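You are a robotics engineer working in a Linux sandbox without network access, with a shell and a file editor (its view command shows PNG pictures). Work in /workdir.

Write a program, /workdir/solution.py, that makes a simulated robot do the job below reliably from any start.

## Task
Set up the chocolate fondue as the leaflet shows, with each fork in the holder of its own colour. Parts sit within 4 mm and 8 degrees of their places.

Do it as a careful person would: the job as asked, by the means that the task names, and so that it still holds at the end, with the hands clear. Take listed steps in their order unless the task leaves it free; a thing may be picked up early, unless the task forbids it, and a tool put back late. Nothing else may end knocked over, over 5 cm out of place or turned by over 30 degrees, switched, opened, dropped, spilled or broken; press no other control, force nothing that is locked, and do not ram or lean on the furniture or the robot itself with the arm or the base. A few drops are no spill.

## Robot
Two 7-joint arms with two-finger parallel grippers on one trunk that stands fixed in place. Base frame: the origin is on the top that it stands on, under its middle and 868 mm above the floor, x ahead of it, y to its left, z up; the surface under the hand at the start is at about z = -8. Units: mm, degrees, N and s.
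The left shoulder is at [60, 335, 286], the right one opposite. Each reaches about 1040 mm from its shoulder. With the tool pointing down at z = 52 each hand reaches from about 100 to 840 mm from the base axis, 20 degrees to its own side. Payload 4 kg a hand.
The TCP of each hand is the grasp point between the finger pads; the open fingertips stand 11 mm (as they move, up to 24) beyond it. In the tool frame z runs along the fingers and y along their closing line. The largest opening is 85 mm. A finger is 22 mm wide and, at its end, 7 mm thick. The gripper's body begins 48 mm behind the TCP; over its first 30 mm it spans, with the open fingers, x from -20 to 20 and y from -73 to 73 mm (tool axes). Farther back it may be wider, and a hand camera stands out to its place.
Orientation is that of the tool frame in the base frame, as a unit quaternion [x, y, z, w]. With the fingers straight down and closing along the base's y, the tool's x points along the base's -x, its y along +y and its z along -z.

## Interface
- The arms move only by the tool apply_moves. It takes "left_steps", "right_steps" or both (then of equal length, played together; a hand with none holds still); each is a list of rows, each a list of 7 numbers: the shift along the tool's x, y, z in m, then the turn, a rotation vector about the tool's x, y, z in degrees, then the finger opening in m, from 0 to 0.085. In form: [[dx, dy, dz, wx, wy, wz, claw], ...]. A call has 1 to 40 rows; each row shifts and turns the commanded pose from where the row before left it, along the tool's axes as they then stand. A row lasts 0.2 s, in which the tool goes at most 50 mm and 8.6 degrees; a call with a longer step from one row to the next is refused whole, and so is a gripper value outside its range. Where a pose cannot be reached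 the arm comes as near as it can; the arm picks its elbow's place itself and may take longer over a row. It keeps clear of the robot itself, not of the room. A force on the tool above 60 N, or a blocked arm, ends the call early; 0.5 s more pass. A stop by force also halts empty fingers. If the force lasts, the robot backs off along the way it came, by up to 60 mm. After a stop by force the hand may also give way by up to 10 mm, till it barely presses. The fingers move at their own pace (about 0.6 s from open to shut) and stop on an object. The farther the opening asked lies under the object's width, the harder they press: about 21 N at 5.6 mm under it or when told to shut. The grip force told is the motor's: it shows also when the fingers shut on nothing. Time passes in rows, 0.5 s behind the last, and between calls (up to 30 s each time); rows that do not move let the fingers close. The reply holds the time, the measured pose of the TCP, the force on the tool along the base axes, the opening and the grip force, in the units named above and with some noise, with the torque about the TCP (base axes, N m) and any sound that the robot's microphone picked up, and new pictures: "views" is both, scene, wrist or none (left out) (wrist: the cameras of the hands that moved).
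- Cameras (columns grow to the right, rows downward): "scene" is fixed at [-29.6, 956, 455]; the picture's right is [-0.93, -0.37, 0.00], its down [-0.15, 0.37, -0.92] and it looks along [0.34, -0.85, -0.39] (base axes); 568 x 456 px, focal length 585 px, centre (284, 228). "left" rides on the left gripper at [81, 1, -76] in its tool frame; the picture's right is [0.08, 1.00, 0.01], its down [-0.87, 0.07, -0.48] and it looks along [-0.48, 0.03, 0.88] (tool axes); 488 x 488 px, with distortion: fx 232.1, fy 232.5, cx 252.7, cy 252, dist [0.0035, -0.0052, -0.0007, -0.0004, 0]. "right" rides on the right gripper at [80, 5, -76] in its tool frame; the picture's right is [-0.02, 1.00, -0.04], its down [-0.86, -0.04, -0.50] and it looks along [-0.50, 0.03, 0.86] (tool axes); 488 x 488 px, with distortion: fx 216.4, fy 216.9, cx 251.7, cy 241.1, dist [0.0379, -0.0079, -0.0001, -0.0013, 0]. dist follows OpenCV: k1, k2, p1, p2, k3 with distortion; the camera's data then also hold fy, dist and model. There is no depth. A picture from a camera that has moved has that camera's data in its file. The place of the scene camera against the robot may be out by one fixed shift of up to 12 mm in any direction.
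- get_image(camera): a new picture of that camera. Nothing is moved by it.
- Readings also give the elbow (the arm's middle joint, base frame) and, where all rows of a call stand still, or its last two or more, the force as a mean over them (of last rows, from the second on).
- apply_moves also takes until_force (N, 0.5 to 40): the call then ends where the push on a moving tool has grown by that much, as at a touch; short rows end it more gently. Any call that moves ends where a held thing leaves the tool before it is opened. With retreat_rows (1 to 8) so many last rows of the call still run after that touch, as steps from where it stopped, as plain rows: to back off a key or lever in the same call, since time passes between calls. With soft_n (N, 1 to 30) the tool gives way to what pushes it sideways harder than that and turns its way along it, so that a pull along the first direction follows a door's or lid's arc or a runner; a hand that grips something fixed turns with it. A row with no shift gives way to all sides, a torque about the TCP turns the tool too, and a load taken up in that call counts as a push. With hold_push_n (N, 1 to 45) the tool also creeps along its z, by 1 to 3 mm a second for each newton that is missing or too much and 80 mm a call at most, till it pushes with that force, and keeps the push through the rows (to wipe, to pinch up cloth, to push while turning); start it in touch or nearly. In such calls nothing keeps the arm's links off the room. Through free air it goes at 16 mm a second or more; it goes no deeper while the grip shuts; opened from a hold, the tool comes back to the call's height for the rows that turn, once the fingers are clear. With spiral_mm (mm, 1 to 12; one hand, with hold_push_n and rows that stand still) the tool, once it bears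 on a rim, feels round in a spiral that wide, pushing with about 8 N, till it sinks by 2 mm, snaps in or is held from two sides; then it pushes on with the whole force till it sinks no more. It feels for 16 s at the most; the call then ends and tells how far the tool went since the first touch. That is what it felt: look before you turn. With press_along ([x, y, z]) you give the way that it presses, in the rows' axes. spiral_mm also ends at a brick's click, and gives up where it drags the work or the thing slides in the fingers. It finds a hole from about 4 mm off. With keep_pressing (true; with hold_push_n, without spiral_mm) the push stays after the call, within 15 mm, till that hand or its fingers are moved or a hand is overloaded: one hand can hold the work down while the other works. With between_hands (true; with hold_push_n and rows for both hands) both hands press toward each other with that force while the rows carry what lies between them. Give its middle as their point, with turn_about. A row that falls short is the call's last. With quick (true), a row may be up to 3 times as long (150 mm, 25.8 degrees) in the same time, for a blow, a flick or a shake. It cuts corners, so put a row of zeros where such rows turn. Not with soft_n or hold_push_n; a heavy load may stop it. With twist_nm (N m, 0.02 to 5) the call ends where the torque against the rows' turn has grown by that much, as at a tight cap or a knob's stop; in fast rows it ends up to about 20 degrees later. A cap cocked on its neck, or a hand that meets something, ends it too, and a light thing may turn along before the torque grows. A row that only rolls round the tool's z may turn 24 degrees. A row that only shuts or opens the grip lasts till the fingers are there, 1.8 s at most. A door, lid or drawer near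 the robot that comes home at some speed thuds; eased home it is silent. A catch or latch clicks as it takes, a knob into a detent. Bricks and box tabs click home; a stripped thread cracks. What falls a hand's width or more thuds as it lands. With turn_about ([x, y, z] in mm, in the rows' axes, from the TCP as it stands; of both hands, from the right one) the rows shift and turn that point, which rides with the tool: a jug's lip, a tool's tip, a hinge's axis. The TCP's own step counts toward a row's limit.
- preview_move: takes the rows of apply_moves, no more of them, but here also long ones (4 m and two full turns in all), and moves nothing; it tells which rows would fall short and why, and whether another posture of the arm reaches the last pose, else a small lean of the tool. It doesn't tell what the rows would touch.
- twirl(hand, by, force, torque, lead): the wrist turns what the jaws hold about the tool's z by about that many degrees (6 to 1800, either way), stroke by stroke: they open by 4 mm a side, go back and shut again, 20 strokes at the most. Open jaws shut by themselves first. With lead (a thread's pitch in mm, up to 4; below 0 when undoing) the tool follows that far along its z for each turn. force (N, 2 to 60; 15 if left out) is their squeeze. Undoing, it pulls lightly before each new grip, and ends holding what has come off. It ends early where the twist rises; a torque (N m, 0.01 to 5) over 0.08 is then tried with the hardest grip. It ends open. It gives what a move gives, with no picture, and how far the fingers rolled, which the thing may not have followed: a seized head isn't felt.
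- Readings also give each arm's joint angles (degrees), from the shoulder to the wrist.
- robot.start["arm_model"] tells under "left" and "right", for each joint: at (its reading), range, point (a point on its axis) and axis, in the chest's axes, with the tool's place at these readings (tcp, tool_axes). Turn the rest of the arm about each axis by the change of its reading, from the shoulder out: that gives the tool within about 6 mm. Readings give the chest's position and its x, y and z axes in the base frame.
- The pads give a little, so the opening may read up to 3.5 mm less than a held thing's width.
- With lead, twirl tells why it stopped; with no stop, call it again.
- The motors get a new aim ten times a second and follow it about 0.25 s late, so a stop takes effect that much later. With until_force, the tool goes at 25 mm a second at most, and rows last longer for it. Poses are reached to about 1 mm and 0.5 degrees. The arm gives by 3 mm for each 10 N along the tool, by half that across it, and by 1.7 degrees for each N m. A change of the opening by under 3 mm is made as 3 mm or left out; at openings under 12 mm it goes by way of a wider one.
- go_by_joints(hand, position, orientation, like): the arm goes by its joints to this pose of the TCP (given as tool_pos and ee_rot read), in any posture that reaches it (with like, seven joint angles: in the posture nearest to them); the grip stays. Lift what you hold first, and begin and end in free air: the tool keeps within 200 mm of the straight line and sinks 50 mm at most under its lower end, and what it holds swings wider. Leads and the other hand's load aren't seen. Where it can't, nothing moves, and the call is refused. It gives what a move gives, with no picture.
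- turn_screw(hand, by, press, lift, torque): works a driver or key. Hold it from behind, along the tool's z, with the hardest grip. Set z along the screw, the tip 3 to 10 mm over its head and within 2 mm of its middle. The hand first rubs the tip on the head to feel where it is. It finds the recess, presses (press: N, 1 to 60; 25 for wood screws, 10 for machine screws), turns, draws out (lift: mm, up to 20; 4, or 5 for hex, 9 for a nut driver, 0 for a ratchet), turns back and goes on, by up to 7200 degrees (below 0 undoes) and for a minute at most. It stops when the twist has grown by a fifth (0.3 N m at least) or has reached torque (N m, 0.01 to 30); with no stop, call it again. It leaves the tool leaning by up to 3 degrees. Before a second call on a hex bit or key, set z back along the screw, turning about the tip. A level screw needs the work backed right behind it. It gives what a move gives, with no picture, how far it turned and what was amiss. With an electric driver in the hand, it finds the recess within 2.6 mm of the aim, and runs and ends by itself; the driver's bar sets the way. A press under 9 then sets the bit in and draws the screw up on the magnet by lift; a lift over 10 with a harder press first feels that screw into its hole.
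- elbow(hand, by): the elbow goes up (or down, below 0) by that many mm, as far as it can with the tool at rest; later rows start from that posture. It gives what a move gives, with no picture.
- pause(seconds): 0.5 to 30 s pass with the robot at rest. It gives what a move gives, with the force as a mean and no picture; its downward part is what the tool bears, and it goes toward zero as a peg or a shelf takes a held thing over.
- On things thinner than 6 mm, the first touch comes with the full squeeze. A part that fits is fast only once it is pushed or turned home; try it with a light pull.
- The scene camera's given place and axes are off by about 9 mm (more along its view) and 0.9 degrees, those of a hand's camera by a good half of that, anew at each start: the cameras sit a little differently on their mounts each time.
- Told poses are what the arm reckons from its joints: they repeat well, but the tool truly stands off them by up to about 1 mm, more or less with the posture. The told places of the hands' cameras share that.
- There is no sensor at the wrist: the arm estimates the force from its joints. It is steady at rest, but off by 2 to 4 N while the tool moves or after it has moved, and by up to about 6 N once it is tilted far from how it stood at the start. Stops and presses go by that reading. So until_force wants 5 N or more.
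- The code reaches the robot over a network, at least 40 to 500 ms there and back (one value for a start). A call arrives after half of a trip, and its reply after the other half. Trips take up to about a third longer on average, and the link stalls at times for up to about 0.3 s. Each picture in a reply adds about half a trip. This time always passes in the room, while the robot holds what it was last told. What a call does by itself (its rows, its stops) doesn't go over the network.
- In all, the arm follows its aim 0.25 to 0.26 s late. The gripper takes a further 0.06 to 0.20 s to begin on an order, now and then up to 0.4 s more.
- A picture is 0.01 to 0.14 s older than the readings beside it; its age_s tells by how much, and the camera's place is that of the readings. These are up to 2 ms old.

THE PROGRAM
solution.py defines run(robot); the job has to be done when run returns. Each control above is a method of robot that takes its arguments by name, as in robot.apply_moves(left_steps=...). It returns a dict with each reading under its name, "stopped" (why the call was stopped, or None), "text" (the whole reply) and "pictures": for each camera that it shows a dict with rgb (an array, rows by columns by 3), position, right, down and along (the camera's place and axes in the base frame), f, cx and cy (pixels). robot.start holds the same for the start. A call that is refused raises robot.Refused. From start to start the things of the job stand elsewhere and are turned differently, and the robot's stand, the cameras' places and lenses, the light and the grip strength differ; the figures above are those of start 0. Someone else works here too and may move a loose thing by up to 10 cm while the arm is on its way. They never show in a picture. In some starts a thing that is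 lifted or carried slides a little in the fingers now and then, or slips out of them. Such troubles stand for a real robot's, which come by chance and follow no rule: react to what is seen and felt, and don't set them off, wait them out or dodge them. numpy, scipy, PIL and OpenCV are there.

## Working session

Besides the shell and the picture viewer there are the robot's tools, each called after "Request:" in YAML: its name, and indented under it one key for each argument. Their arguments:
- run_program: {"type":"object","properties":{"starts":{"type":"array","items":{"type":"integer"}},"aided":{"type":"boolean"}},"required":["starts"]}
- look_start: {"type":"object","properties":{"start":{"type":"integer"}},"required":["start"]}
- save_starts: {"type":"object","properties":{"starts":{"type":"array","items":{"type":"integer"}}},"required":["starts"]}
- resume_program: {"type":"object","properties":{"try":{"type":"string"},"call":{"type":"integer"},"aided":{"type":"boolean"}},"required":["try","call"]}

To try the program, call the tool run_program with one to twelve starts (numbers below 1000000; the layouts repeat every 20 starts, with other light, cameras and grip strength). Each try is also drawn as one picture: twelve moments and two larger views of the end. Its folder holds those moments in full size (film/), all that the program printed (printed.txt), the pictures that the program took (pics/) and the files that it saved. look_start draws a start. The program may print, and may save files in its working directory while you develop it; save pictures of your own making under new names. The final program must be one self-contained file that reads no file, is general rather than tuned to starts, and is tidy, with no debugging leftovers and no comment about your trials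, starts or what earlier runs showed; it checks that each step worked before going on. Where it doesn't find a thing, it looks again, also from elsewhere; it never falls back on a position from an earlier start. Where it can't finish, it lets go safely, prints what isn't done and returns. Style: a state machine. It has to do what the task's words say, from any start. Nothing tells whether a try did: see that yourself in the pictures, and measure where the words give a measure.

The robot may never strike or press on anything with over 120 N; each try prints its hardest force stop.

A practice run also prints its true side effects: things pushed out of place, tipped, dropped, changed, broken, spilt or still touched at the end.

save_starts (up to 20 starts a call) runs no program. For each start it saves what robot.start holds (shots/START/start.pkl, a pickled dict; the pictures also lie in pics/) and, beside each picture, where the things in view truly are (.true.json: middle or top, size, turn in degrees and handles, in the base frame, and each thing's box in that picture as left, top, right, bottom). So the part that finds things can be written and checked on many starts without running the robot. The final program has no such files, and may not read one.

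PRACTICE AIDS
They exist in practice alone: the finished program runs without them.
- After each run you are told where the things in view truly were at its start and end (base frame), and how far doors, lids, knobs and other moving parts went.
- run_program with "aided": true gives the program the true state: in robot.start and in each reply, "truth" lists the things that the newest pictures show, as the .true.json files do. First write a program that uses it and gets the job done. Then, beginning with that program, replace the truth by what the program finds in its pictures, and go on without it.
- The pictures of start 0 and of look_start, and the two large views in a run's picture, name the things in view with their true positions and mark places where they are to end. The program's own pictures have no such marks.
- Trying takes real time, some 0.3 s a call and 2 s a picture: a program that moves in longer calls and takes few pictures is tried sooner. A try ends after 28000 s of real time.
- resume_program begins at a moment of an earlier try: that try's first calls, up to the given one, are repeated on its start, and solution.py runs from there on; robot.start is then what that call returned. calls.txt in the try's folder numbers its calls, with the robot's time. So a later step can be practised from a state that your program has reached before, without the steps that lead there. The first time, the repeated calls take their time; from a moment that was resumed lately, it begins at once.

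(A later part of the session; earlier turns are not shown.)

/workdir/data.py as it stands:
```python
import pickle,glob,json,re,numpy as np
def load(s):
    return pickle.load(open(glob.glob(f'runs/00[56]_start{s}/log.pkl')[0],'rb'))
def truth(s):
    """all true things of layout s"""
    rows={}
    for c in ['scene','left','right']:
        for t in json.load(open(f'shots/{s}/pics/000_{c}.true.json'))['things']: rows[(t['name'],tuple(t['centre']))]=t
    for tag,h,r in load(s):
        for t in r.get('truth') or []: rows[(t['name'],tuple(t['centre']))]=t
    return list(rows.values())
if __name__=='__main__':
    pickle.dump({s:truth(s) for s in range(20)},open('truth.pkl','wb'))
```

```bash
cd /workdir && cat src/35_kit.py src/40_fit.py
```

```text
# ---------------------------------------------------------------- the kit, at its nominal size

@dataclass
class Tube:
    """An upright rod or ring within a part."""
    z0: float
    z1: float
    radius: float
    hole: float = 0.0
    x: float = 0.0
    y: float = 0.0
    top_radius: float = None
    marked: tuple = ()      # radii of the circles on its top that show against the part itself
    drawn: bool = True      # False if it only stands in for a shape's bulk

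    def __post_init__(self):
        if self.top_radius is None:
            self.top_radius = self.radius

    def scaled(self, k):
        return Tube(*(k * v for v in (self.z0, self.z1, self.radius, self.hole, self.x, self.y, self.top_radius)),
                    tuple(k * r for r in self.marked), self.drawn)


@dataclass
class Grip:
    """How a part is held: across its middle, or by its wall at `offset` from the middle."""
    width: float
    tips: tuple             # heights for the lowest fingertip corner, the best one first
    offset: float = 0.0
    max_tilt: float = 40.0

    def scaled(self, k):
        return Grip(k * self.width, tuple(k * z for z in self.tips), k * self.offset, self.max_tilt)


@dataclass
class Kind:
    """What a part looks like.  Its origin is the middle of its underside."""
    name: str
    tubes: list
    probes: list = ()       # (paint, height, inner radius, outer radius, weight): what to look for
    may_lean: float = 3.0   # how far from upright it is commonly found
    period: float = 0.0     # the turn after which it looks the same; 0 if it is round
    key: tuple = None       # (paint, points, sign): what shows how it is turned
    grip: Grip = None

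    def scaled(self, k):
        return replace(self, tubes=[t.scaled(k) for t in self.tubes],
                       grip=self.grip and self.grip.scaled(k),
                       key=self.key and (self.key[0], self.key[1] * k, self.key[2]),
                       probes=[(paint, z * k, r0 * k, r1 * k, w) for paint, z, r0, r1, w in self.probes])

    @property
    def height(self):
        return max(t.z1 for t in self.tubes)

    @property
    def radius(self):
        return max(np.hypot(t.x, t.y) + max(t.radius, t.top_radius) for t in self.tubes)


COLOURS = ("red", "green", "blue", "yellow")
SLAB_HALF = np.array([130.0, 82.0])
SLAB_THICKNESS = 18.2
OWN_ERROR = np.array([0.35, 0.35, 0.35, 0.06, 0.06, 0.06])
HOLDER_SPOTS = np.array([[x * 110.2, y * 39.4, 0] for x in (-1, 1) for y in (-1, 1)])
HOLDER_HEIGHT = 38.8
SOCKET_SPOTS = polar(61.05, np.array([90, 210, 330]))
SOCKET_HEIGHT = 14.65

BASE = Kind("granite base",
            [Tube(0, HOLDER_HEIGHT, 11.27, 4.3, x, y, marked=(4.3,)) for x, y, _ in HOLDER_SPOTS]
            + [Tube(0, SOCKET_HEIGHT, 10.3, 5, x, y) for x, y, _ in SOCKET_SPOTS] + [Tube(0, 4.95, 30.4, 26.6)])
CUP = Kind("burner cup", [Tube(0, 25, 25.4, 22.2, marked=(25.4, 22.2)), Tube(0, 2.5, 22.5)],
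           [("rim", 25, 21, 26.5, 1), ("grey", 25, 0, 24, 0.4), ("grey", 25, 29, 34, -0.3),
            ("iron", 25, 22, 25, -0.5)], grip=Grip(50.8, (8, 13.5)))
TUB = Kind("fuel tub", [Tube(0, 33.7, 20.5, marked=(18.25,))],
           [("blue", 33.7, 0, 17, 1), ("blue", 33.7, 23, 28, -1)], may_lean=25, grip=Grip(41, (20,)))
FLAME = Kind("flame ring", [Tube(0, 17.8, 27.9, 10.5, marked=(10.5,))],
             [("copper", 17.8, 12, 27, 0.9), ("copper", 17.8, 0, 8, -0.3), ("copper", 17.8, 32, 38, -0.7),
              ("rim", 17.8, 9, 12, 0.4)], period=45, key=("copper", polar(19.5, around(8), 17.8), -1),
             grip=Grip(55.8, (4,)))
LEG = Kind("leg", [Tube(0, 11, 4.2), Tube(13.5, 86.5, 7.4), Tube(86.5, 94, 3.8), Tube(94, 98.6, 3.8, top_radius=1.5),
                   Tube(11, 13.5, 4.6, top_radius=7.4)],
           [("iron", z, 0, 5, 0.25) for z in (20, 40, 60, 80)] + [("iron", z, 11, 15, -0.25) for z in (20, 40, 60, 80)],
           grip=Grip(14.8, (54, 64)))
RING = Kind("pot ring", [Tube(0, 7.6, 55, 45.5)] + [Tube(0, 7.6, 11.2, 5, x, y) for x, y, _ in SOCKET_SPOTS],
            [("iron", 6, 46, 54, 1), ("iron", 6, 28, 39, -0.7), ("iron", 6, 60, 68, -0.4)], period=120,
            key=("iron", np.concatenate([spot + polar(8, around(8), 6) for spot in SOCKET_SPOTS]), 1),
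            grip=Grip(9.5, (-6,), 50.25))
POT = Kind("pot", [Tube(0, 8, 43), Tube(8, 17.3, 46.5, top_radius=52.8), Tube(17.3, 66.6, 52.8, marked=(49.5, 52.8)),
                   *[Tube(48, 66, 9, x=x, drawn=False) for x in range(60, 104, 7)]],
           [("rim", 67, 49, 54, 1), ("red", 67, 0, 44, -0.4), ("red", 45, 50, 60, 0.6)], may_lean=12, period=360,
           key=("red", np.array([[x, y, 56] for x in range(66, 108, 6) for y in (-7, 0, 7)]), 1),
           grip=Grip(3.3, (42,), 51.15))
FORKS = {colour: Kind(f"{colour} fork",
                      [Tube(0, 42, 2.6), Tube(42, 90, 1.4), Tube(90, 104, 4.6, top_radius=6.3),
                       Tube(104, 140, 6.3), Tube(140, 153, 6.3, top_radius=5.2)],
                      [(colour, z, 0, 4, 1 / 3) for z in (138, 143, 148)] + [(colour, 143, 10, 14, -1)], may_lean=6,
                      grip=Grip(12.6, (112, 122)))
         for colour in COLOURS}

GLASSES = [Kind("glass", [Tube(0, z + 7, 30, top_radius=40)], [("rim", z, r - 2.5, r + 1.5, 1)])
           for z in (66, 72, 78) for r in (32, 35)]
BLOCK_HEIGHT = 11.7
BOARD_FITTINGS = Kind("stands and blocks of the board, from under the base's middle",
                      [Tube(0, 12, 12, x=-171.5, y=y) for y in (4.5, 59.5, 113.5)]
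                      + [Tube(0, 39, 12, x=x, y=-31) for x in (203, 262, 321, 380)]
                      + [Tube(0, BLOCK_HEIGHT, 7, x=x - 295, y=y + 65) for r in (40, 50, 60) for x, y, _ in polar(r, around(4))])
BOARD_MIDDLE, BOARD_HALF, BOARD_THICKNESS = np.array([0, 19.5]), np.array([435, 133]), 12.0


@dataclass
class Item:
    """A thing in the room."""
    kind: Kind
    pose: Pose

    def surface(self, step=1.4):
        points = []
        for t in self.kind.tubes:
            widest = max(t.radius, t.top_radius)
            a = around(int(6.3 * widest / step) + 4)
            for share in np.linspace(0, 1, int((t.z1 - t.z0) / step) + 2):
                outer, z = t.radius + share * (t.top_radius - t.radius), t.z0 + share * (t.z1 - t.z0)
                radii = np.append(np.arange(t.hole, outer, step), outer) if share in (0, 1) else [outer]
                points += [polar(r, a, z) + (t.x, t.y, 0) for r in radii]
        return self.pose(np.concatenate(points))
# ---------------------------------------------------------------- finding and fitting parts

def paint(view, name):
    """For each pixel, how well it matches a paint, from 0 to 1."""
    hue, saturation, _ = cv2.split(cv2.cvtColor(view.colour / 255, cv2.COLOR_RGB2HSV))
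    shade = view.grey / np.median(view.grey[view.clear > 0])
    if name == "iron":
        return np.float32(ramp(shade, 0.65, 0.45) * ramp(saturation, 0.5, 0.3))
    if name == "grey":
        return np.float32(ramp(saturation, 0.26, 0.14))
    middle, width, least = {"red": (0, 15, 0.3), "copper": (22, 10, 0.45), "yellow": (53, 10, 0.42),
                            "green": (122, 40, 0.25), "blue": (214, 28, 0.25)}[name]
    return np.float32(ramp(np.abs(wrap(hue - middle)), width + 2, width - 2)
                      * ramp(saturation, least - 0.06, least + 0.06) * ramp(shade, 0.15, 0.25))


def contrast_image(view):
    r, g, b = cv2.split(view.colour)
    return cv2.merge([view.grey, r - g, b - g])


def edge_field(view, points):
    """Edge strength times (cos, sin) of twice the edge's direction, on a level grid of points."""
    image = blur(view.sample(contrast_image(view), points), 0.7)
    gy, gx = np.gradient(image / (blur(image[..., 0], 4)[..., None] + 20), axis=(0, 1))
    tensor = np.stack([(gx * gx - gy * gy).sum(2), (2 * gx * gy).sum(2)], -1)
    return tensor / ((gx * gx + gy * gy).sum(2)[..., None] + 0.03 ** 2)


def candidates(kind, views, centre, half, count):
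    """The likeliest spots for a part that stands upright within a box round `centre`: [(score, point)]."""
    step = 1.5
    reach = step * np.ceil(max(p[3] for p in kind.probes) / step)
    floor = grid(Pose(np.asarray(centre, float)), half[0] + reach, half[1] + reach, step)
    offsets = grid(Pose(np.zeros(3)), reach, reach, step)
    distance, direction = norm(offsets), 2 * np.arctan2(offsets[..., 1], offsets[..., 0])
    paints = {name: [paint(v, name) for v in views] for name in {p[0] for p in kind.probes} - {"rim"}}
    score = 0
    for name, z, inner, outer, weight in kind.probes:
        points = floor + z * UP
        seen = [v.sample(v.clear, points) > 0.99 for v in views]
        total = np.sum(seen, 0) + 0.01
        band = (distance >= inner) & (distance <= outer)
        kernel = np.float32(weight * band / band.sum())
        if name == "rim":
            mean = sum(edge_field(v, points) * s[..., None] for v, s in zip(views, seen)) / total[..., None]
            layers = [(mean[..., 0], kernel * np.cos(direction)), (mean[..., 1], kernel * np.sin(direction))]
        else:
            layers = [(sum(v.sample(p, points) * s for v, p, s in zip(views, paints[name], seen)) / total, kernel)]
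        score = score + sum(cv2.filter2D(np.float32(layer), -1, np.float32(k)) for layer, k in layers)
    inner = slice(int(reach / step), -int(reach / step))
    score, floor, found = score[inner, inner], floor[inner, inner], []
    for _ in range(count):
        at = np.unravel_index(score.argmax(), score.shape)
        found.append((float(score[at]), floor[at]))
        score[norm(floor - floor[at]) < max(16, 0.6 * kind.radius)] = -1
    return found


def blocked(tubes, points, eye, both_ways):
    """Whether the line of sight to each point runs through the tubes (if both_ways, also behind it)."""
    ray = eye - points
    rise = np.where(np.abs(ray[:, 2]) < 1e-6, 1e-6, ray[:, 2])
    flat = ray[:, :2]
    hit = np.zeros(len(points), bool)
    for t in tubes:
        ends = np.sort([(t.z0 + 0.2 - points[:, 2]) / rise, (t.z1 - 0.2 - points[:, 2]) / rise], 0)
        first, last = np.maximum(ends[0], np.where(both_ways, -9, 0)), np.minimum(ends[1], 1)
        start = points[:, :2] - (t.x, t.y)
        nearest = np.clip(-(start * flat).sum(1) / ((flat * flat).sum(1) + 1e-9), first, last)
        near, a, b = (norm(start + s[:, None] * flat) for s in (nearest, first, last))
        hit |= (first < last) & (near < min(t.radius, t.top_radius) - 0.2) & (np.maximum(a, b) > t.hole + 0.2 * (t.hole > 0))
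    return hit


def outline(tubes, eye):
    """Points and directions of the edges of a part that show from `eye`, in the part's axes."""
    points, directions, marked = [], [], []
    for t in (t for t in tubes if t.drawn):
        middle = np.array([t.x, t.y, 0])
        circles = {(t.z0, t.radius), (t.z1, t.top_radius), (t.z0, t.hole), (t.z1, t.hole)} | {(t.z1, r) for r in t.marked}
        for z, r in sorted(c for c in circles if c[1] > 2):
            a = around(int(np.clip(1.8 * r, 12, 64)))
            points.append(middle + polar(r, a, z))
            directions.append(polar(1, a + 90))
            marked.append(np.full(len(a), z == t.z1 and r in t.marked))
        bearing = np.degrees(np.arctan2(eye[1] - t.y, eye[0] - t.x))
        away = np.hypot(eye[0] - t.x, eye[1] - t.y)
        share = (np.arange(int((t.z1 - t.z0) / 3)) + 0.5) * 3 / (t.z1 - t.z0)
        for side in (-1, 1) if away > 1.3 * t.radius else ():
            a = bearing + side * np.degrees(np.arccos(t.radius / away))
            low, high = polar(t.radius, a, t.z0), polar(t.top_radius, a, t.z1)
            points.append(middle + low + share[:, None] * (high - low))
            directions.append(np.tile(unit(high - low), (len(share), 1)))
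            marked.append(np.zeros(len(share), bool))
    points, directions, marked = map(np.concatenate, (points, directions, marked))
    shown = ~blocked(tubes, points, eye, ~marked)
    return points[shown], directions[shown]


def find_edges(view, points, directions, reach):
    """Looks across each model edge for the picture's edge, up to `reach` mm away.

    Returns the normals of the planes through the camera and the edges, and which edges were found.
    """
    pixels = view.project(points)
    along = unit(view.project(points + 0.1 * directions) - pixels)
    across = along[:, ::-1] * (1, -1)
    span = np.maximum(reach * view.focal[0] / norm(points - view.pose.p), 1.2)[:, None]
    offsets = span * np.linspace(-1, 1, 17)
    line = pixels[:, None] + offsets[..., None] * across[:, None]
    image = contrast_image(view)
    ahead, behind = (sum(lookup(image, line + (side * across + k * along)[:, None]) for k in (-1, 0, 1)) / 3
                     for side in (0.8, -0.8))
    strength = norm(ahead - behind) / ((ahead + behind)[..., 0].mean(1, keepdims=True) / 2 + 20)
    crest = (strength[:, 1:-1] >= strength[:, :-2]) & (strength[:, 1:-1] >= strength[:, 2:])
    best = 1 + (crest * strength[:, 1:-1] * np.hanning(23)[4:-4]).argmax(1)
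    row = np.arange(len(points))
    found = crest[row, best - 1] & (strength[row, best] > 0.05)
    shift = offsets[row, best] + span[:, 0] / 8 * peak(*(strength[row, best + k] for k in (-1, 0, 1)))
    rays = view.rays(pixels + np.where(found, shift, 0)[:, None] * across) @ view.pose.R.T
    return unit(np.cross(rays, directions)), found


def visible_outline(kind, pose, view, others):
    points, directions = outline(kind.tubes, pose.inverse()(view.pose.p))
    points, directions = pose(points), directions @ pose.R.T
    shown = view.sample(view.clear, points) > 0.99
    shown &= norm(np.cross(unit(points - view.pose.p), directions)) > 0.2
    for other in others:
        into = other.pose.inverse()
        shown &= ~blocked(other.kind.tubes, into(points), into(view.pose.p), False)
    return points[shown], directions[shown]


@dataclass
class Fit:
    pose: Pose
    support: float = 0.0    # share of the model's edges that the pictures show
    count: int = 0          # number of the model's edge points that were in view
    growth: float = 1.0


def fit(kind, pose, views, spread, reaches=(3, 2, 1.2), others=(), growth=0.0):
    """Moves a part's model onto the edges in the views.

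    `spread` is how far the pose may be off: (x, y, z, about x, about y, about z), in the part's axes.
    """
    start, result = pose, Fit(pose)
    prior = np.diag(1 / np.maximum([*spread[:3], *np.radians(spread[3:]), growth], 1e-5))
    for reach in reaches:
        pose, rows, errors, scales, count = result.pose, [], [], [], 0
        for view in views:
            points, directions = visible_outline(kind.scaled(result.growth), pose, view, others)
            count += len(points)
            if len(points):
                normals, found = find_edges(view, points, directions, reach)
                points, normals = points[found], normals[found]
                arm = points - pose.p
                rows.append(np.column_stack([normals @ pose.R, np.cross(arm, normals) @ pose.R, (arm * normals).sum(1)]))
                errors.append(((points - view.pose.p) * normals).sum(1))
                scales.append(0.2 + 0.3 * norm(points - view.pose.p) / view.focal[0])
        if not count:
            return Fit(start)
        rows, errors, scales = map(np.concatenate, (rows, errors, scales))
        drift = np.array([*(pose.p - start.p) @ start.R, *np.radians(rotvec(start.R.T @ pose.R)), result.growth - 1])
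        x = np.zeros(7)
        for loose in np.geomspace(max(reach / 0.5, 1), 1, 6):
            weight = 0.5 / scales / np.sqrt(1 + ((errors + rows @ x) / (scales * loose)) ** 2)
            x = np.linalg.lstsq(np.vstack([rows * weight[:, None], prior]),
                                -np.concatenate([errors * weight, prior @ drift]), rcond=None)[0]
        support = (np.abs(errors + rows @ x) < 1.6 * scales).sum() / count
        result = Fit(pose @ Pose(x[:3], turn(np.degrees(x[3:6]))), support, count, result.growth * (1 + x[6]))
    return result


def paint_at(views, name, points):
    """How well the views show a paint at each of the points; 0.5 where none sees it."""
    seen = [v.sample(v.clear, points) > 0.99 for v in views]
    return (sum(v.sample(paint(v, name), points) * s for v, s in zip(views, seen)) + 0.005) / (np.sum(seen, 0) + 0.01)


def turned_to_key(kind, pose, views):
    """The pose, turned about its axis till the part's eyes, dots or handle lie where they are seen."""
    name, points, sign = kind.key
    yaws = np.arange(0, kind.period, 1.0)
    score = sign * paint_at(views, name, np.array([pose(points @ spin(y).T) for y in yaws])).mean(1)
    top = np.clip(score - 0.5 * (score.max() + np.median(score)), 0, None)
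    top *= np.abs(wrap(yaws - yaws[score.argmax()], kind.period)) < 20
    phase = np.angle((top * np.exp(2j * np.pi * yaws / kind.period)).sum())
    return pose @ Pose(np.zeros(3), spin(phase * kind.period / (2 * np.pi)))


def settle(kind, point, views, others=()):
    """The best fit of a part near a candidate spot: upright if that fits well, else leaning."""
    pose = Pose(point)
    if kind.key:
        pose = turned_to_key(kind, pose, views)
    best = fit(kind, pose, views, (3, 3, 1, 1, 1, 2), (3, 2, 1.2), others)
    top = Pose(kind.height * UP)
    leans = [np.zeros(3)] + [polar(0.7 * kind.may_lean, a) for a in around(6) if kind.may_lean > 3]
    for lean in leans:
        if best.support > 0.75 and lean.any():
            break
        start = (pose @ top).nudged(np.r_[0, 0, 0, lean]) @ top.inverse()
        tried = fit(kind, start, views, (8, 8, 5, 12, 12, 2), (6, 4, 2.5, 1.5, 1.2), others)
        if tried.support > best.support + 0.03:
            best = tried
    return replace(best, pose=turned_to_key(kind, best.pose, views)) if kind.key and kind.period != 120 else best
```

```bash
cd /workdir && cat src/45_calib.py src/50_arm.py src/60_plan.py
```

```text
# ---------------------------------------------------------------- the granite as a calibration target

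def find_granite(view, level):
    """Rough pose of the speckled slab in one picture, or None."""
    step = 1.5
    points = grid(Pose(np.array([*view.pose.p[:2], level])), 330, 330, step)
    seen = view.sample(view.clear, points) > 0.99
    shade = np.log(view.sample(view.grey, points) + 12)
    detail = blur(shade, 0.8) - blur(shade, 2.5)
    speckle = np.minimum(*[blur(np.abs(np.gradient(detail, axis=a)), 3) for a in (0, 1)])
    speckle = speckle * cv2.erode(np.uint8(seen), np.ones((15, 15), np.uint8))
    speckle = ramp(speckle / np.quantile(speckle, 0.96), 0.25, 0.6)[::2, ::2].astype(np.float32)
    best, found = 0.6, None
    for yaw in np.arange(-180, 0, 3.0):
        local = np.abs(grid(Pose(np.zeros(3), spin(-yaw)), 180, 180, 2 * step)[..., :2])
        inside = (local < SLAB_HALF).all(-1)
        border = (local < SLAB_HALF + 18).all(-1) & ~inside
        score = cv2.filter2D(speckle, -1, np.float32(inside / inside.sum() - border / border.sum()))
        at = np.unravel_index(score.argmax(), score.shape)
        if score[at] > best:
            best, found = score[at], Pose(points[::2, ::2][at], spin(yaw))
    return found


def match_patches(reference, image, spots, half, search):
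    """Where the patches of `reference` round the spots lie in `image`; NaN where unsure."""
    found = np.full((len(spots), 2), np.nan)
    for k, (x, y) in enumerate(spots):
        patch = reference[y - half:y + half + 1, x - half:x + half + 1]
        if patch.min() <= 0 or patch.std() < 0.15 * patch.mean():
            continue
        x0, y0 = max(x - half - search, 0), max(y - half - search, 0)
        score = cv2.matchTemplate(image[y0:y + half + search + 1, x0:x + half + search + 1], patch,
                                  cv2.TM_CCOEFF_NORMED)
        _, best, _, (i, j) = cv2.minMaxLoc(score)
        if best > 0.7 and 0 < i < score.shape[1] - 1 and 0 < j < score.shape[0] - 1:
            found[k] = x0 + half + i + peak(*score[j, i - 1:i + 2]), y0 + half + j + peak(*score[j - 1:j + 2, i])
    return found


def peak(before, top, after):
    """Offset of a parabola's top from the middle one of three samples."""
    return 0.5 * (before - after) / np.minimum(before - 2 * top + after, -1e-6)


class SlabPicture:
    """The slab's top as seen from straight above, on a fixed grid."""
    STEP, HALF = 0.7, 12

    def __init__(self, pose):
        self.pose = pose
        self.points = grid(pose, *(SLAB_HALF + 22), self.STEP)
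        rim = int(36 / self.STEP)
        rows, columns = self.points.shape[:2]
        self.spots = np.array([(x, y) for x in range(rim, columns - rim, 20) for y in range(rim, rows - rim, 20)])

    def of(self, view):
        return view.sample(view.grey, self.points) * (view.sample(view.clear, self.points) > 0.99)

    def place(self, spots):
        return self.points[0, 0] + self.STEP * spots @ self.pose.R[:, :2].T

    def track(self, reference, view, search):
        """Pixels of the view that show the reference's spots."""
        return view.project(self.place(match_patches(reference, self.of(view), self.spots, self.HALF, search)))


def calibrate(views, slab):
    """Finds the camera's true mounting and the slab's height, so that all views agree on the speckles.

    Returns (mounting, each view's own small correction, height), or None if too little was matched.
    """
    mounting, own, level = np.zeros(6), np.zeros((len(views), 6)), slab.p[2]
    for search in (30, 6, 3):
        sheet = SlabPicture(Pose(np.array([*slab.p[:2], level]), slab.R))
        reference = sheet.of(views[0])
        pixels = [views[0].project(sheet.place(sheet.spots))] + [sheet.track(reference, v, search) for v in views[1:]]
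        rays = np.array([v.rays(p) for v, p in zip(views, pixels)])
        rays = rays[:, np.isfinite(rays[..., 0]).sum(0) >= 3]
        seen = np.isfinite(rays[..., 0])
        if (seen.sum(1) >= 15).sum() < 4:
            return None
        rays = np.nan_to_num(rays, nan=1.0)
        slack = OWN_ERROR * (1e-3 if search > 6 else 1)

        def misfit(x):
            for view, extra in zip(views, x[7:].reshape(-1, 6)):
                view.mount(x[:6] + extra * slack)
            hits = np.array([v.on_level(r, x[6]) for v, r in zip(views, rays)])
            weight = (800 * seen / np.array([norm(h - v.pose.p) for v, h in zip(views, hits)]))[..., None]
            mean = (hits * weight ** 2).sum(0) / (weight ** 2).sum(0)
            apart = ((hits - mean) * weight)[seen][:, :2].ravel()
            return np.concatenate([soften(apart), x[:3] / 8, x[3:6] / 0.6, x[7:]])

        x = least_squares(misfit, np.concatenate([mounting, [level], (own / slack).ravel()]), max_nfev=15).x
        mounting, level, own = x[:6], x[6], x[7:].reshape(-1, 6) * slack
        if np.median(np.abs(misfit(x))) > 2:
            return None
    return mounting, own, level


def soften(residual):
    """Makes large residuals count less than their square."""
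    return residual / (1 + (residual / 2) ** 2) ** 0.25


def white_balance(views, slab):
    """Gains that make the granite grey."""
    points = grid(slab, 85, 65, 2.0)
    mean = sum((v.sample(v.rgb, points) * v.sample(v.clear, points)[..., None]).sum((0, 1)) for v in views)
    return mean.mean() / mean
# ---------------------------------------------------------------- the arms

class Trouble(Exception):
    """A step did not work."""


class Arm:
    UPPER_ARM, FOREARM, WRIST = 421.0, 314.5, 310.0

    def __init__(self, link, name):
        self.link, self.name = link, name
        self.side = 1 if name == "left" else -1
        self.shoulder = np.array([60.0, 335.0 * self.side, 286.0])
        self.opening = 85.0
        self.mounting, self.white = np.zeros(6), np.ones(3)

    def reading(self, key):
        return np.array(self.link.reply[f"{self.name}_{key}"], float)

    @property
    def tool(self):
        return Pose(self.reading("tool_pos"), Rotation.from_quat(self.reading("ee_rot")).as_matrix())

    @property
    def gap(self):
        return float(self.reading("finger_gap"))

    def bearing(self, tool):
        wrist = tool.p - self.WRIST * tool.axis - self.shoulder
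        return np.degrees(np.arctan2(wrist[1], wrist[0]))

    def goal_angles(self, tool):
        """The tool's angles, with the yaw counted as the wrist's roll joint will see it."""
        return angles(tool.R, self.bearing(tool) - 180)

    def present_angles(self):
        tool = self.tool
        return angles(tool.R, self.bearing(tool) - 180 - self.side * self.reading("joint angles")[6])

    def ease(self, tool):
        """How far inside its joint limits the arm is at this pose with its elbow up, in degrees."""
        wrist = tool.p - self.WRIST * tool.axis - self.shoulder
        out, span = np.hypot(*wrist[:2]), norm(wrist)
        bend = (span ** 2 - self.UPPER_ARM ** 2 - self.FOREARM ** 2) / (2 * self.UPPER_ARM * self.FOREARM)
        if abs(bend) >= 1 or out < 110:
            return -90.0
        bend = np.arccos(bend)
        slope = np.arctan2(wrist[2], out) - np.arcsin(self.UPPER_ARM * np.sin(bend) / span)
        if self.UPPER_ARM * np.cos(bend) + self.FOREARM < 0:
            slope = np.arctan2(wrist[2], out) - np.pi + np.arcsin(self.UPPER_ARM * np.sin(bend) / span)
        bearing = self.bearing(tool)
        forearm = polar(np.cos(slope), bearing, np.sin(slope))
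        hinge = unit(np.cross(forearm, tool.axis))
        pitch = np.degrees(np.arccos(np.clip(forearm @ tool.axis, -1, 1)))
        twist = np.degrees(np.arccos(np.clip(hinge @ polar(1, bearing + 90), -1, 1)))
        roll = np.degrees(np.arccos(np.clip(-hinge @ tool.R[:, 1], -1, 1)))
        bend = np.degrees(bend)
        return min(2 * (145 - bend), bend - 20, 117 - pitch, pitch - 12, 80 - twist, 0.6 * (172 - roll))

    def line(self, start, goal, speed=40.0):
        """Poses from `start` to `goal`, each a (position, angles), in steps that one row can make."""
        count = int(max(1, np.ceil(norm(goal[0] - start[0]) / speed), np.ceil(np.abs(goal[1] - start[1]).sum() / 8)))
        return [Pose(start[0] + s * (goal[0] - start[0]), frame(*(start[1] + s * (goal[1] - start[1]))))
                for s in np.arange(1, count + 1) / count]

    def follow(self, poses, still=1, views="none", **options):
        """Runs the tool through the poses.  Returns why the robot stopped early, or None."""
        poses = list(poses) + [poses[-1] if poses else self.tool] * still
        while poses:
            rows, last = [], self.tool
            for pose in poses[:40]:
                step = last.inverse() @ pose
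                rows.append([*step.p / 1000, *rotvec(step.R), self.opening / 1000])
                last = pose
            poses = poses[40:]
            reply = self.link.call("apply_moves", **{f"{self.name}_steps": np.array(rows).tolist()},
                                   views="none" if poses else views, **options)
            if reply["stopped"]:
                return reply["stopped"]
        return None

    def move(self, goal, speed=30.0, **options):
        """A straight move to a pose nearby."""
        start = self.present_angles()
        return self.follow(self.line((self.tool.p, start), (goal.p, angles(goal.R, start[0])), speed), **options)

    def set_fingers(self, opening):
        self.opening = float(np.clip(opening, 0, 85))
        self.follow([], still=2)

    def view(self):
        """The picture in the last reply."""
        view = View(self.link.reply["pictures"][self.name], self.tool, self.gap)
        view.adjust(self.mounting, self.white)
        return view

    def look(self):
        self.follow([], views="wrist")
        return self.view()


class Link:
    """The robot and its newest reply."""

    def __init__(self, robot):
        self.robot, self.reply = robot, robot.start

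    def call(self, control, **arguments):
        try:
            self.reply = getattr(self.robot, control)(**arguments)
        except self.robot.Refused as refusal:
            raise Trouble(f"the robot refused {control}: {refusal}") from None
        return self.reply
# ---------------------------------------------------------------- planning

def hand_points(gap):
    """Points on the hand in tool axes: (the pads, the rest of the fingers, the body)."""
    fingers = finger_bodies(gap)
    return np.concatenate(fingers[:2]), np.concatenate(fingers[2:]), np.concatenate(PALM + BEHIND_PALM)


class Terrain:
    """The height of everything on the table, as maps that are grown by several margins."""
    CORNER, CELL, SHAPE = np.array([-50.0, -750.0]), 1.5, (520, 1000)
    MARGINS = (1.5, 3, 6, 9, 15, 24)

    def __init__(self, ground, items):
        heights = ground.copy()
        for item in items:
            points = item.surface()
            np.maximum.at(heights, self.cells(points), points[:, 2])
        self.maps, done = [], 0
        for margin in self.MARGINS:
            size = 2 * round((margin - done) / self.CELL) + 1
            heights = cv2.dilate(heights, cv2.getStructuringElement(cv2.MORPH_ELLIPSE, (size, size)))
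            self.maps.append(heights + margin)
            done = margin

    @classmethod
    def cells(cls, points):
        index = np.clip(np.round((points[:, :2] - cls.CORNER) / cls.CELL).astype(int), 0, np.array(cls.SHAPE) - 1)
        return index[:, 0], index[:, 1]

    @classmethod
    def points(cls):
        index = np.stack(np.indices(cls.SHAPE), -1)
        return np.concatenate([cls.CORNER + cls.CELL * index, 0 * index[..., :1]], -1)

    def clearance(self, points):
        """The widest of the margins that the points keep from everything beside and below them."""
        cells, kept = self.cells(points), 0.0
        for margin, heights in zip(self.MARGINS, self.maps):
            if (points[:, 2] < heights[cells]).any():
                break
            kept = margin
        return kept

    def lift_needed(self, points):
        """How much higher the points must be to keep the widest margin."""
        return float((self.maps[-1][self.cells(points)] - points[:, 2]).max())


def grasp_pose(grip, yaw, tilt, tip):
    """The tool's pose in a part's axes, with the lowest fingertip corner at the height `tip`."""
    R = frame(yaw, tilt)
    aside = np.clip(0.25 * tilt, -7, 7)
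    touch = grip.offset * R[:, 1] + (tip + (PAD_HALF_WIDTH - abs(aside)) * np.sin(np.radians(abs(tilt)))) * UP
    return Pose(touch - R @ [aside, 0, tip_reach(grip.width)], R)


def strain(arm, tool):
    """A cost that is zero where the arm reaches with ease, and endless where it does not reach."""
    ease = min(arm.ease(tool), arm.ease(tool.moved(70 * UP)))
    return np.inf if ease < 2 else 0.02 * max(0, 22 - ease) ** 2


def crowding(terrain, tool, hand):
    """A cost for the hand's nearness to things, endless where it would touch them."""
    pads, fingers, body = (terrain.clearance(tool(points)) for points in hand)
    return 12 / pads + 30 / fingers + 60 / body if pads and fingers >= 3 and body >= 3 else np.inf


@dataclass
class Plan:
    pick: Pose
    opening: float
    place: Pose     # where the part is to end
    cost: float


def best_place(arm, terrain, held, targets, opening):
    """Of the part's poses that will do, the best for a tool at `held` in the part's axes: (cost, pose)."""
    hand, best = hand_points(opening), (np.inf, None)
    for cost, k in sorted((strain(arm, t @ held) + extra, k) for k, (t, extra) in enumerate(targets)):
        if cost >= best[0]:
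            break
        cost += crowding(terrain, (targets[k][0] @ held).moved(6 * UP), hand)
        if cost < best[0]:
            best = cost, targets[k][0]
    return best


def plan_grasp(arm, item, terrain, goal_terrain, targets, avoid=()):
    """The cheapest way to pick up the item and to set it down at one of the targets, or None."""
    grip, options = item.kind.grip, []
    bulk = Item(replace(item.kind, tubes=[t for t in item.kind.tubes if t.x or t.y]), item.pose)
    for yaw in around(48):
        wall = grip.offset * frame(yaw)[:, 1]
        if any(norm(wall[:2] - (t.x, t.y)) < t.radius + 22 for t in bulk.kind.tubes):
            continue
        for tilt in np.arange(-grip.max_tilt, grip.max_tilt + 1, 5):
            for rank, tip in enumerate(grip.tips):
                held = grasp_pose(grip, yaw, tilt, tip)
                pick = item.pose @ held
                roll = abs(angles(pick.R)[2])
                cost = strain(arm, pick) + 0.006 * tilt ** 2 + 0.01 * max(tilt, 0) ** 2 + 0.01 * roll ** 2 + 2 * rank
                cost += sum(8 for other in avoid if norm(rotvec(other.R.T @ pick.R)) < 25)
                options += [(cost + extra, held, min(grip.width + spare, 85)) for spare, extra in ((24, 0), (13, 3))]
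    hands = {opening: hand_points(opening) for opening in {o[2] for o in options}}
    picks = [(cost + crowding(terrain, item.pose @ held, hands[opening]), held, opening)
             for cost, held, opening in options if cost < np.inf]
    best = None
    for cost, held, opening in sorted(picks, key=lambda o: o[0])[:400]:
        if cost == np.inf or best and cost + 4 >= best.cost:
            break
        more, target = best_place(arm, goal_terrain, held, targets, grip.width + 12)
        if more < np.inf and (best is None or cost + more < best.cost):
            best = Plan(item.pose @ held, opening, target, cost + more)
    return best


def route(arm, terrain, goal, load=None):
    """Poses that take the tool up, across and down to `goal`, clear of everything.  `load` is in tool axes."""
    here, first, last = arm.tool.p, arm.present_angles(), arm.goal_angles(goal)
    body = np.concatenate([*hand_points(arm.opening)] + ([] if load is None else [load]))
    level = max(here[2], goal.p[2])
    while True:
        a, b = np.array([*here[:2], level]), np.array([*goal.p[:2], level])
        across = arm.line((a, first), (b, last), 25)
        lift = max(terrain.lift_needed(pose(body)) for pose in across)
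        if lift > 0:
            level += lift + 0.1
        elif level < 380 and min(arm.ease(pose) for pose in across) < -8:
            level += 30
        else:
            break
    up = arm.line((here, first), (a, first), 25) if level > here[2] + 1 else []
    down = arm.line((b, last), (goal.p, last), 25) if level > goal.p[2] + 1 else []
    return up + across + down
```

```bash
cd /workdir && cat src/70_scene.py src/80_task.py dev.py build.sh; cat off.py
```

```text
# ---------------------------------------------------------------- what is known of the table

def camera_at(eye, yaw, tilt):
    R = frame(yaw, tilt)
    return Pose(np.asarray(eye, float) - R @ CAMERA_IN_TOOL, R)


def looking_at(point, distance, yaw, tilt):
    """A tool pose from which the camera sees the point just clear of the fingers."""
    return camera_at(point - distance * frame(yaw, tilt) @ polar(1, 105)[[0, 2, 1]], yaw, tilt)


class Base:
    """The granite base as one hand's camera has measured it."""

    def __init__(self, views, slab):
        found = {}
        for colour in COLOURS:
            holder = Kind("holder", BASE.tubes[:1], [(colour, 36, 5, 10, 0.6), (colour, 20, 0, 9, 0.4),
                                                     (colour, 36, 15, 20, -0.7)])
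            score, found[colour] = candidates(holder, views, slab.p, (150, 150), 1)[0]
            if score < 0.4:
                raise Trouble(f"the {colour} holder is not in sight")
        seen = np.array([found[c] for c in COLOURS])
        middle = seen.mean(0)
        ahead = np.sign((found["blue"] + found["green"] - 2 * middle) @ slab.R[:, 0])
        axes = slab.R @ np.diag([ahead, ahead, 1])
        local = (seen - middle) @ axes
        spots = np.sign(local) * np.abs(HOLDER_SPOTS[0])
        match = (local @ [1, 1j, 0]) @ (spots @ [1, -1j, 0]) / (spots ** 2).sum()
        rough = Pose(middle, axes @ spin(np.degrees(np.angle(match))))
        fits = [fit(BASE.scaled(abs(match)), rough @ Pose(np.zeros(3), spin(half_turn)), views,
                    (3, 3, 0.1, 0, 0, 2), (2, 1.2, 1), growth=0.03) for half_turn in (0, 180)]
        if fits[0].support < max(0.6, fits[1].support):
            raise Trouble("the base does not look as the leaflet shows")
        self.pose, self.size = Pose(fits[0].pose.p, spin(fits[0].pose.yaw)), abs(match) * fits[0].growth
        self.holders = dict(zip(COLOURS, spots))
        sheets = np.array([SlabPicture(self.pose).of(v) for v in views])
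        sheets = np.ma.masked_equal(sheets, 0)
        self.speckles = np.float32(np.ma.median(sheets * 128 / sheets.mean((1, 2), keepdims=True), 0).filled(0))

    def seen_in(self, view, search=8):
        """The base's pose according to one view, from its speckles; None if too few of them show."""
        pose = self.pose
        for reach in (search, 3):
            sheet = SlabPicture(pose)
            pixels = sheet.track(self.speckles, view, reach)
            good = np.isfinite(pixels[:, 0])
            if good.sum() < 10:
                return None
            rays, spots = view.rays(pixels[good]), pose.inverse()(sheet.place(sheet.spots[good]))

            def misfit(x):
                moved = pose.nudged(np.r_[x[:3], 0, 0, x[3]])
                apart = (view.on_level(rays, moved.p[2]) - moved(spots))[:, :2].ravel()
                return np.r_[soften(apart / 0.25), (moved.p[2] - self.pose.p[2]) / 0.3]

            result = least_squares(misfit, np.zeros(4))
            pose = pose.nudged(np.r_[result.x[:3], 0, 0, result.x[3]])
        return pose if np.median(np.abs(result.fun)) < 1.5 else None

    @property
    def board_level(self):
        return self.pose.p[2] - SLAB_THICKNESS * self.size

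    def ground(self):
        """Heights of the table, the board and the slab, with room left for what stands round the board."""
        x, y, _ = np.moveaxis(self.pose.inverse()(Terrain.points()), -1, 0) / self.size
        beside, behind = np.abs(x - BOARD_MIDDLE[0]) - BOARD_HALF[0], y - BOARD_MIDDLE[1] - BOARD_HALF[1]
        on_board = (beside < 0) & (np.abs(y - BOARD_MIDDLE[1]) < BOARD_HALF[1])
        heights = np.where(on_board, 0, -BOARD_THICKNESS)
        heights = np.where((np.abs(x) < 134) & (np.abs(y) < 84), SLAB_THICKNESS, heights)
        heights = np.where((x < 0) & (beside > 39) & (y > 0), 42, heights)
        heights = np.where((x < 0) & (beside > 110), 85, heights)
        heights = np.where((behind > 15) & (x < 290), np.minimum(1.9 * (behind - 15), 270), heights)
        return np.float32(self.board_level + heights * self.size)
# ---------------------------------------------------------------- the job

@dataclass
class Step:
    """One part to be put in its place."""
    name: str
    kind: Kind
    hand: str
    spot: np.ndarray        # where its origin ends, in the base's axes at the nominal size
    entry: float            # how far above that it first meets its seat


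def leaflet_steps(holders):
    steps = [Step("burner cup", CUP, "left", 0 * UP, 5), Step("fuel tub", TUB, "left", 2.5 * UP, 23),
             Step("flame ring", FLAME, "left", 24 * UP, 13)]
    steps += [Step(f"leg {k + 1}", LEG, "left", spot + 1 * UP, 14) for k, spot in enumerate(SOCKET_SPOTS[[2, 0, 1]])]
    steps += [Step("pot ring", RING, "left", 87.5 * UP, 13), Step("pot", POT, "right", 86 * UP, 10)]
    return steps + [Step(f"{c} fork", FORKS[c], "right", holders[c], 39) for c in sorted(COLOURS, key=lambda c: holders[c][0])]


class Fondue:
    def __init__(self, robot):
        self.link = Link(robot)
        self.arms = {name: Arm(self.link, name) for name in ("left", "right")}
        self.bases, self.loose, self.placed, self.fixtures = {}, [], [], []
        self.steps = None
        self.slab = None

    def run(self):
        state = self.find_base
        while state:
            state = state()

    # -- helpers

    def fly(self, arm, goal, **options):
        """A straight move high above everything."""
        self.raise_elbow(arm)
        return arm.follow(arm.line((arm.tool.p, arm.present_angles()), (goal.p, arm.goal_angles(goal))), **options)

    def raise_elbow(self, arm):
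        if abs(arm.reading("joint angles")[2]) > 50:
            self.link.call("elbow", hand=arm.name, by=250)

    def snap(self, arm, goal):
        self.fly(arm, goal, still=2, views="wrist")
        return arm.view()

    def park(self, arm):
        self.fly(arm, Pose(np.array([330, 620 * arm.side, 370.0]), frame(-110 if arm.side > 0 else -170)))

    def take_over(self, arm):
        if arm is not self.arm:
            self.arm.follow(route(self.arm, self.terrain(), self.arm.tool.moved((330 - self.arm.tool.p[2]) * UP))) if self.bases else 0
            self.park(self.arm)
            self.arm = arm
            self.fly(arm, Pose(np.array([380, 200 * arm.side, 340.0]), frame(-130 if arm.side > 0 else -100)))

    def terrain(self, without=None, more=()):
        base = self.bases["left"]
        items = [Item(BASE.scaled(base.size), base.pose), *self.fixtures, *self.placed, *more,
                 Item(BOARD_FITTINGS.scaled(base.size), base.pose.moved(-SLAB_THICKNESS * base.size * UP))]
        return Terrain(base.ground(), items + [i for i in self.loose if i is not without])

    def targets(self, base_pose):
        kind, size = self.step.kind, self.bases[self.arm.name].size
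        return [(base_pose @ Pose(self.step.spot * size, spin(yaw)), 0) for yaw in np.arange(0, 360, kind.period or 15)]

    # -- states

    def find_base(self):
        left, right = self.arms.values()
        self.park(right)
        self.fly(left, Pose(np.array([360, 300, 300.0]), frame(-110)))
        view = self.snap(left, camera_at([290, 60, 380], -110, -15))
        self.slab = find_granite(view, 22.0)
        self.arm = left
        return self.measure_base

    def measure_base(self):
        arm = self.arm
        first = -95 if arm.side > 0 else 5
        stations = [(330, 0, -10), (200, 0, 25), (215, -45, -22), (150, -90, 0), (240, -135, -15), (200, -180, 25)]
        views = [self.snap(arm, looking_at(self.slab.p, d, first + yaw, tilt)) for d, yaw, tilt in stations]
        views += [self.snap(arm, camera_at(self.slab.p + (x, y * arm.side, 270), yaw, -5))
                  for x, y, yaw in ((60, 170, -120 if arm.side > 0 else -180), (0, -110, -140 if arm.side > 0 else -110))]
        views = views[3:] + views[:3]
        arm.mounting, own, level = calibrate(views, self.slab)
        slab = Pose(np.array([*self.slab.p[:2], level]), self.slab.R)
        arm.white = white_balance(views, slab)
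        for view, extra in zip(views, own):
            view.adjust(arm.mounting + extra, arm.white)
        base = self.bases[arm.name] = Base(views, slab)
        self.slab = base.pose
        if self.steps is None:
            self.steps = leaflet_steps(base.holders)
        return self.survey

    def survey(self):
        arm, base = self.arm, self.bases[self.arm.name]
        if arm.side > 0:
            stations = [(380, 210), (250, 210), (250, 340), (380, 340), (380, 470), (250, 470)]
        else:
            stations = [(380, -160), (250, -160), (250, -280), (380, -280), (380, -400), (250, -400)]
        views = [self.snap(arm, camera_at([x, base.pose.p[1] + y, 280 if arm.side > 0 else 330], -90, -10)) for x, y in stations]
        centre = np.array([320, base.pose.p[1] + 300 * arm.side, base.board_level])
        wanted = [s.kind for s in self.steps if s.hand == arm.name]
        self.loose = [i for i in self.loose if i.kind.name not in {k.name for k in wanted}]
        for kind in {k.name: k for k in wanted}.values():
            count = sum(k is kind for k in wanted)
            lift = BLOCK_HEIGHT * base.size * (kind is RING)
            kind = kind.scaled(base.size)
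            for _, point in candidates(kind, views, centre + lift * UP, (200, 200), count):
                self.loose.append(Item(kind, settle(kind, point, views).pose))
        if arm.side > 0:
            beyond = base.pose(np.array([-520, 0, -SLAB_THICKNESS * base.size]))
            (_, point), kind = max(((candidates(k, views, beyond, (160, 70), 1)[0], k) for k in GLASSES), key=lambda c: c[0][0])
            self.fixtures = [Item(kind, Pose(point))]
            self.take_over(self.arms["right"])
            return self.measure_base
        return self.next_step

    def next_step(self):
        if not self.steps:
            self.arm.move(self.arm.tool.moved(60 * UP))
            self.park(self.arm)
            return None
        self.step = self.steps[0]
        return self.approach

    def approach(self):
        choices = []
        for item in [i for i in self.loose if i.kind.name == self.step.kind.name]:
            terrain = self.terrain(without=item)
            for arm in self.arms.values():
                plan = plan_grasp(arm, item, terrain, terrain, self.targets(self.bases[arm.name].pose))
                if plan:
                    choices.append((plan.cost + 3 * (arm is not self.arm), plan, item, arm))
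        _, self.plan, self.item, arm = min(choices, key=lambda c: c[0])
        self.take_over(arm)
        self.held = self.item.pose.inverse() @ self.plan.pick
        self.raise_elbow(arm)
        arm.opening = 70
        rise = self.item.kind.height - min(self.item.kind.grip.tips) + 28
        arm.follow(route(arm, self.terrain(), self.plan.pick.moved(rise * UP)), still=2, views="wrist")
        self.item.pose = fit(self.item.kind, self.item.pose, [arm.view()], (2, 2, 0.3, 0.3, 0.3, 1)).pose
        return self.grasp

    def grasp(self):
        arm, item = self.arm, self.item
        pick = item.pose @ self.held
        arm.set_fingers(self.plan.opening)
        arm.move(pick, speed=5, until_force=8, views="wrist")
        arm.set_fingers(max(item.kind.grip.width - 8, 0))
        arm.look()
        self.loose = [i for i in self.loose if i is not item]
        self.in_hand = arm.tool.inverse() @ item.pose
        return self.lift

    def lift(self):
        arm, item = self.arm, self.item
        arm.move(arm.tool.moved(50 * UP), speed=8, still=2, views="wrist")
        self.refit(arm.view())
        return self.carry

    def refit(self, view):
        result = fit(self.item.kind, self.arm.tool @ self.in_hand, [view], (1.5, 1.5, 1.5, 2, 2, 2))
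        if self.item.kind.grip.offset:
            self.in_hand = self.arm.tool.inverse() @ result.pose

    def carry(self):
        arm, base = self.arm, self.bases[self.arm.name]
        self.raise_elbow(arm)
        goal = self.plan.place.moved((self.step.entry + 25) * UP) @ self.in_hand.inverse()
        load = Item(self.item.kind, self.in_hand).surface(5)
        arm.follow(route(arm, self.terrain(), goal, load), still=2, views="wrist")
        view = arm.view()
        self.refit(view)
        seen = base.seen_in(view) or base.pose
        self.target = seen @ base.pose.inverse() @ self.plan.place
        return self.seat

    def seat(self):
        arm = self.arm
        final = self.target @ self.in_hand.inverse()
        arm.move(final.moved((self.step.entry + 4) * UP), speed=10, until_force=8)
        arm.move(final.moved(-6 * UP), speed=2, until_force=7, views="both")
        return self.release

    def release(self):
        arm = self.arm
        arm.set_fingers(self.item.kind.grip.width + 12)
        arm.move(arm.tool.moved(70 * UP), speed=10, views="both")
        self.placed.append(Item(self.item.kind, self.plan.place))
        self.steps.pop(0)
        return self.next_step


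def run(robot):
    Fondue(robot).run()
# ======================= DEV TAIL =======================
import pickle as _pk, time as _tm, traceback as _tb
_LOG=[]; _TXT=[]; _ST={'state':'', 'step':''}
def _f(v,d=1): return '['+' '.join(f'{x:.{d}f}' for x in np.ravel(v))+']'
def _n(*a): _TXT.append(' '.join(str(x) for x in a))
def _ps(p): return f'{_f(p.p)} lean {p.lean:.1f} yaw {p.yaw:.1f}'
_call=Link.call
def _logged(self,control,**a):
    r=_call(self,control,**a); h=a.get('hand') or ('left' if 'left_steps' in a else 'right')
    e={k:v for k,v in r.items() if k!='pictures'}; e['pictures']={}
    for c,p in (r.get('pictures') or {}).items():
        if c==h or c=='scene': e['pictures'][c]=dict(p)
    _LOG.append((_ST['step'],_ST['state'],h,e))
    if _ST['state'] not in('find_base','measure_base','survey') or r['stopped']:
        R=Rotation.from_quat(r[h+'_ee_rot']).as_matrix()
        _n(f"  #{len(_LOG)} {control[:5]} {len(a.get(h+'_steps',[]))}",*[k for k in a if k not in(h+'_steps','views','hand')],'p',_f(r[h+'_tool_pos']),'a',_f(angles(R,-150)),'F',_f(r[h+'_contact_force']),'gap',r[h+'_finger_gap'],'gf',r[h+'_gripper_force'],'j',_f(r[h+'_joint angles'],0),'STOP '+str(r['stopped']) if r['stopped'] else '', 'PIC' if e['pictures'] else '')
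        known=('t:','left_','right_','chest','left joints','right joints')
        for l in r['text'].split('\n'):
            if l.strip() and not l.startswith(known) and l.strip()!=str(r['stopped']): _n('     TEXT',l[:200])
        nm={'burner cup':'cup','fuel tub':'fuel','pot':'chocolate pot'}.get(_ST['step'],_ST['step'].replace('fork','dip').rstrip(' 123'))
        if e['pictures']:
            for t in r.get('truth') or []:
                if nm and nm in t['name'] and 'centre' in t and (nm!='leg' or norm(np.array(t['centre'][:2])-r[h+'_tool_pos'][:2])<25): _n('     TRUE',t['name'],t['centre'],'z',t.get('foot_top_z'),'tilt',t.get('tilt'),'yaw',t.get('yaw'))
    return r
Link.call=_logged
def _wrap(name):
    f=getattr(Fondue,name)
    def g(self,*a,**k):
        _ST['state']=name; _ST['step']=getattr(getattr(self,'step',None),'name',''); _n('==',_ST['step'],name,f"t={self.link.reply['t']}")
        out=f(self,*a,**k)
        if name=='measure_base':
            b=self.bases.get(self.arm.name); b and _n('  base',_ps(b.pose),round(b.size,4),_f(self.arm.mounting,2))
        if name=='survey':
            for i in self.loose: _n('  loose',i.kind.name,_ps(i.pose))
        if name=='approach' and getattr(self,'plan',None): _n('  plan',_f(angles(self.plan.pick.R,-150),0),'open',round(self.plan.opening),'cost',round(self.plan.cost,1),'place',_ps(self.plan.place))
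        if name in('seat',) and hasattr(self,'target'): _n('  part rel target',_ps(self.target.inverse()@self.arm.tool@self.in_hand))
        return out
    g.__name__=name; setattr(Fondue,name,g)
for _name in 'find_base measure_base survey next_step approach grasp lift carry seat release verify recover check'.split():
    if hasattr(Fondue,_name) and _name!='next_step': _wrap(_name)
_fit=fit
def fit(kind,pose,views,*a,**k):
    r=_fit(kind,pose,views,*a,**k)
    if _ST['state'] not in('survey','measure_base'): _n(f'   fit {kind.name} sup {r.support:.2f} n {r.count} d',_f(r.pose.p-pose.p),'rot',_f(rotvec(r.pose.R@pose.R.T)),'->',_ps(r.pose))
    return r
_seen=Base.seen_in
def _s(self,view,*a,**k):
    r=_seen(self,view,*a,**k); _n('   base seen',None if r is None else (_f(r.p-self.pose.p,2),round(r.yaw-self.pose.yaw,2))); return r
Base.seen_in=_s
def run(robot):
    job=Fondue(robot)
    try: job.run()
    except Exception: _n(_tb.format_exc()); print(_tb.format_exc()[-600:])
    finally:
        open('log.txt','w').write('\n'.join(_TXT)+'\n')
        _pk.dump(dict(log=_LOG,cal={h:(a.mounting,a.white) for h,a in job.arms.items()},bases={h:(b.pose.p,b.pose.R,b.size) for h,b in job.bases.items()}),open('log.pkl','wb'))
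#!/bin/bash
cd /workdir
python3 - "$@" <<'P'
import glob,sys
s="\n\n".join(open(f).read().strip("\n")+"\n" for f in sorted(glob.glob('src/[0-9]*.py')))
open('core.py','w').write(s)
for f in sys.argv[1:]: s+="\n\n"+open(f).read()
open('solution.py','w').write(s); compile(s,'solution.py','exec')
P
"""offline helpers"""
from core import *
import pickle
from data import load
from mont import mont
TRUTH=pickle.load(open('truth.pkl','rb'))
def mkview(r,h): return View(r['pictures'][h],Pose(np.array(r[h+'_tool_pos'],float),Rotation.from_quat(r[h+'_ee_rot']).as_matrix()),r[h+'_finger_gap'])
def views(s,h,tags): return [mkview(r,h) for t,c,r in load(s) if c==h and t in tags]
def tr(s,name): return [t for t in TRUTH[s%20] if name in t['name']]
def u8(a): return np.clip(a,0,255).astype(np.uint8)
import os
CAL=pickle.load(open('cal.pkl','rb')) if os.path.exists('cal.pkl') else {}
def cviews(s,h,tags):
    m,own,sl,w=CAL[s,h]; V=views(s,h,tags)
    for i,v in enumerate(V): v.adjust(m+(own[i] if tags==['cal'] else 0),w)
    return V
def potc(t): return np.array(t['centre'],float)-polar(28.5*t['size'][1]/106,t['yaw'])
def draw(v,kind,pose,half=None,out=320,others=()):
    P,_=visible_outline(kind,pose,v,others); c=v.project(pose(np.array([0,0,kind.height/2])))
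    uv=v.project(P) if len(P) else c[None]
    half=half or max(np.abs(uv-c).max()*1.25,20); k=out/2/half
    M=np.array([[k,0,out/2-c[0]*k],[0,k,out/2-c[1]*k]]); im=cv2.warpAffine(u8(v.colour),M,(out,out),flags=cv2.INTER_CUBIC)
    for q in (uv-c)*k+out/2: cv2.circle(im,(int(round(q[0])),int(round(q[1]))),1,(0,255,0),-1)
    return im
BASES=pickle.load(open('base.pkl','rb'))
```

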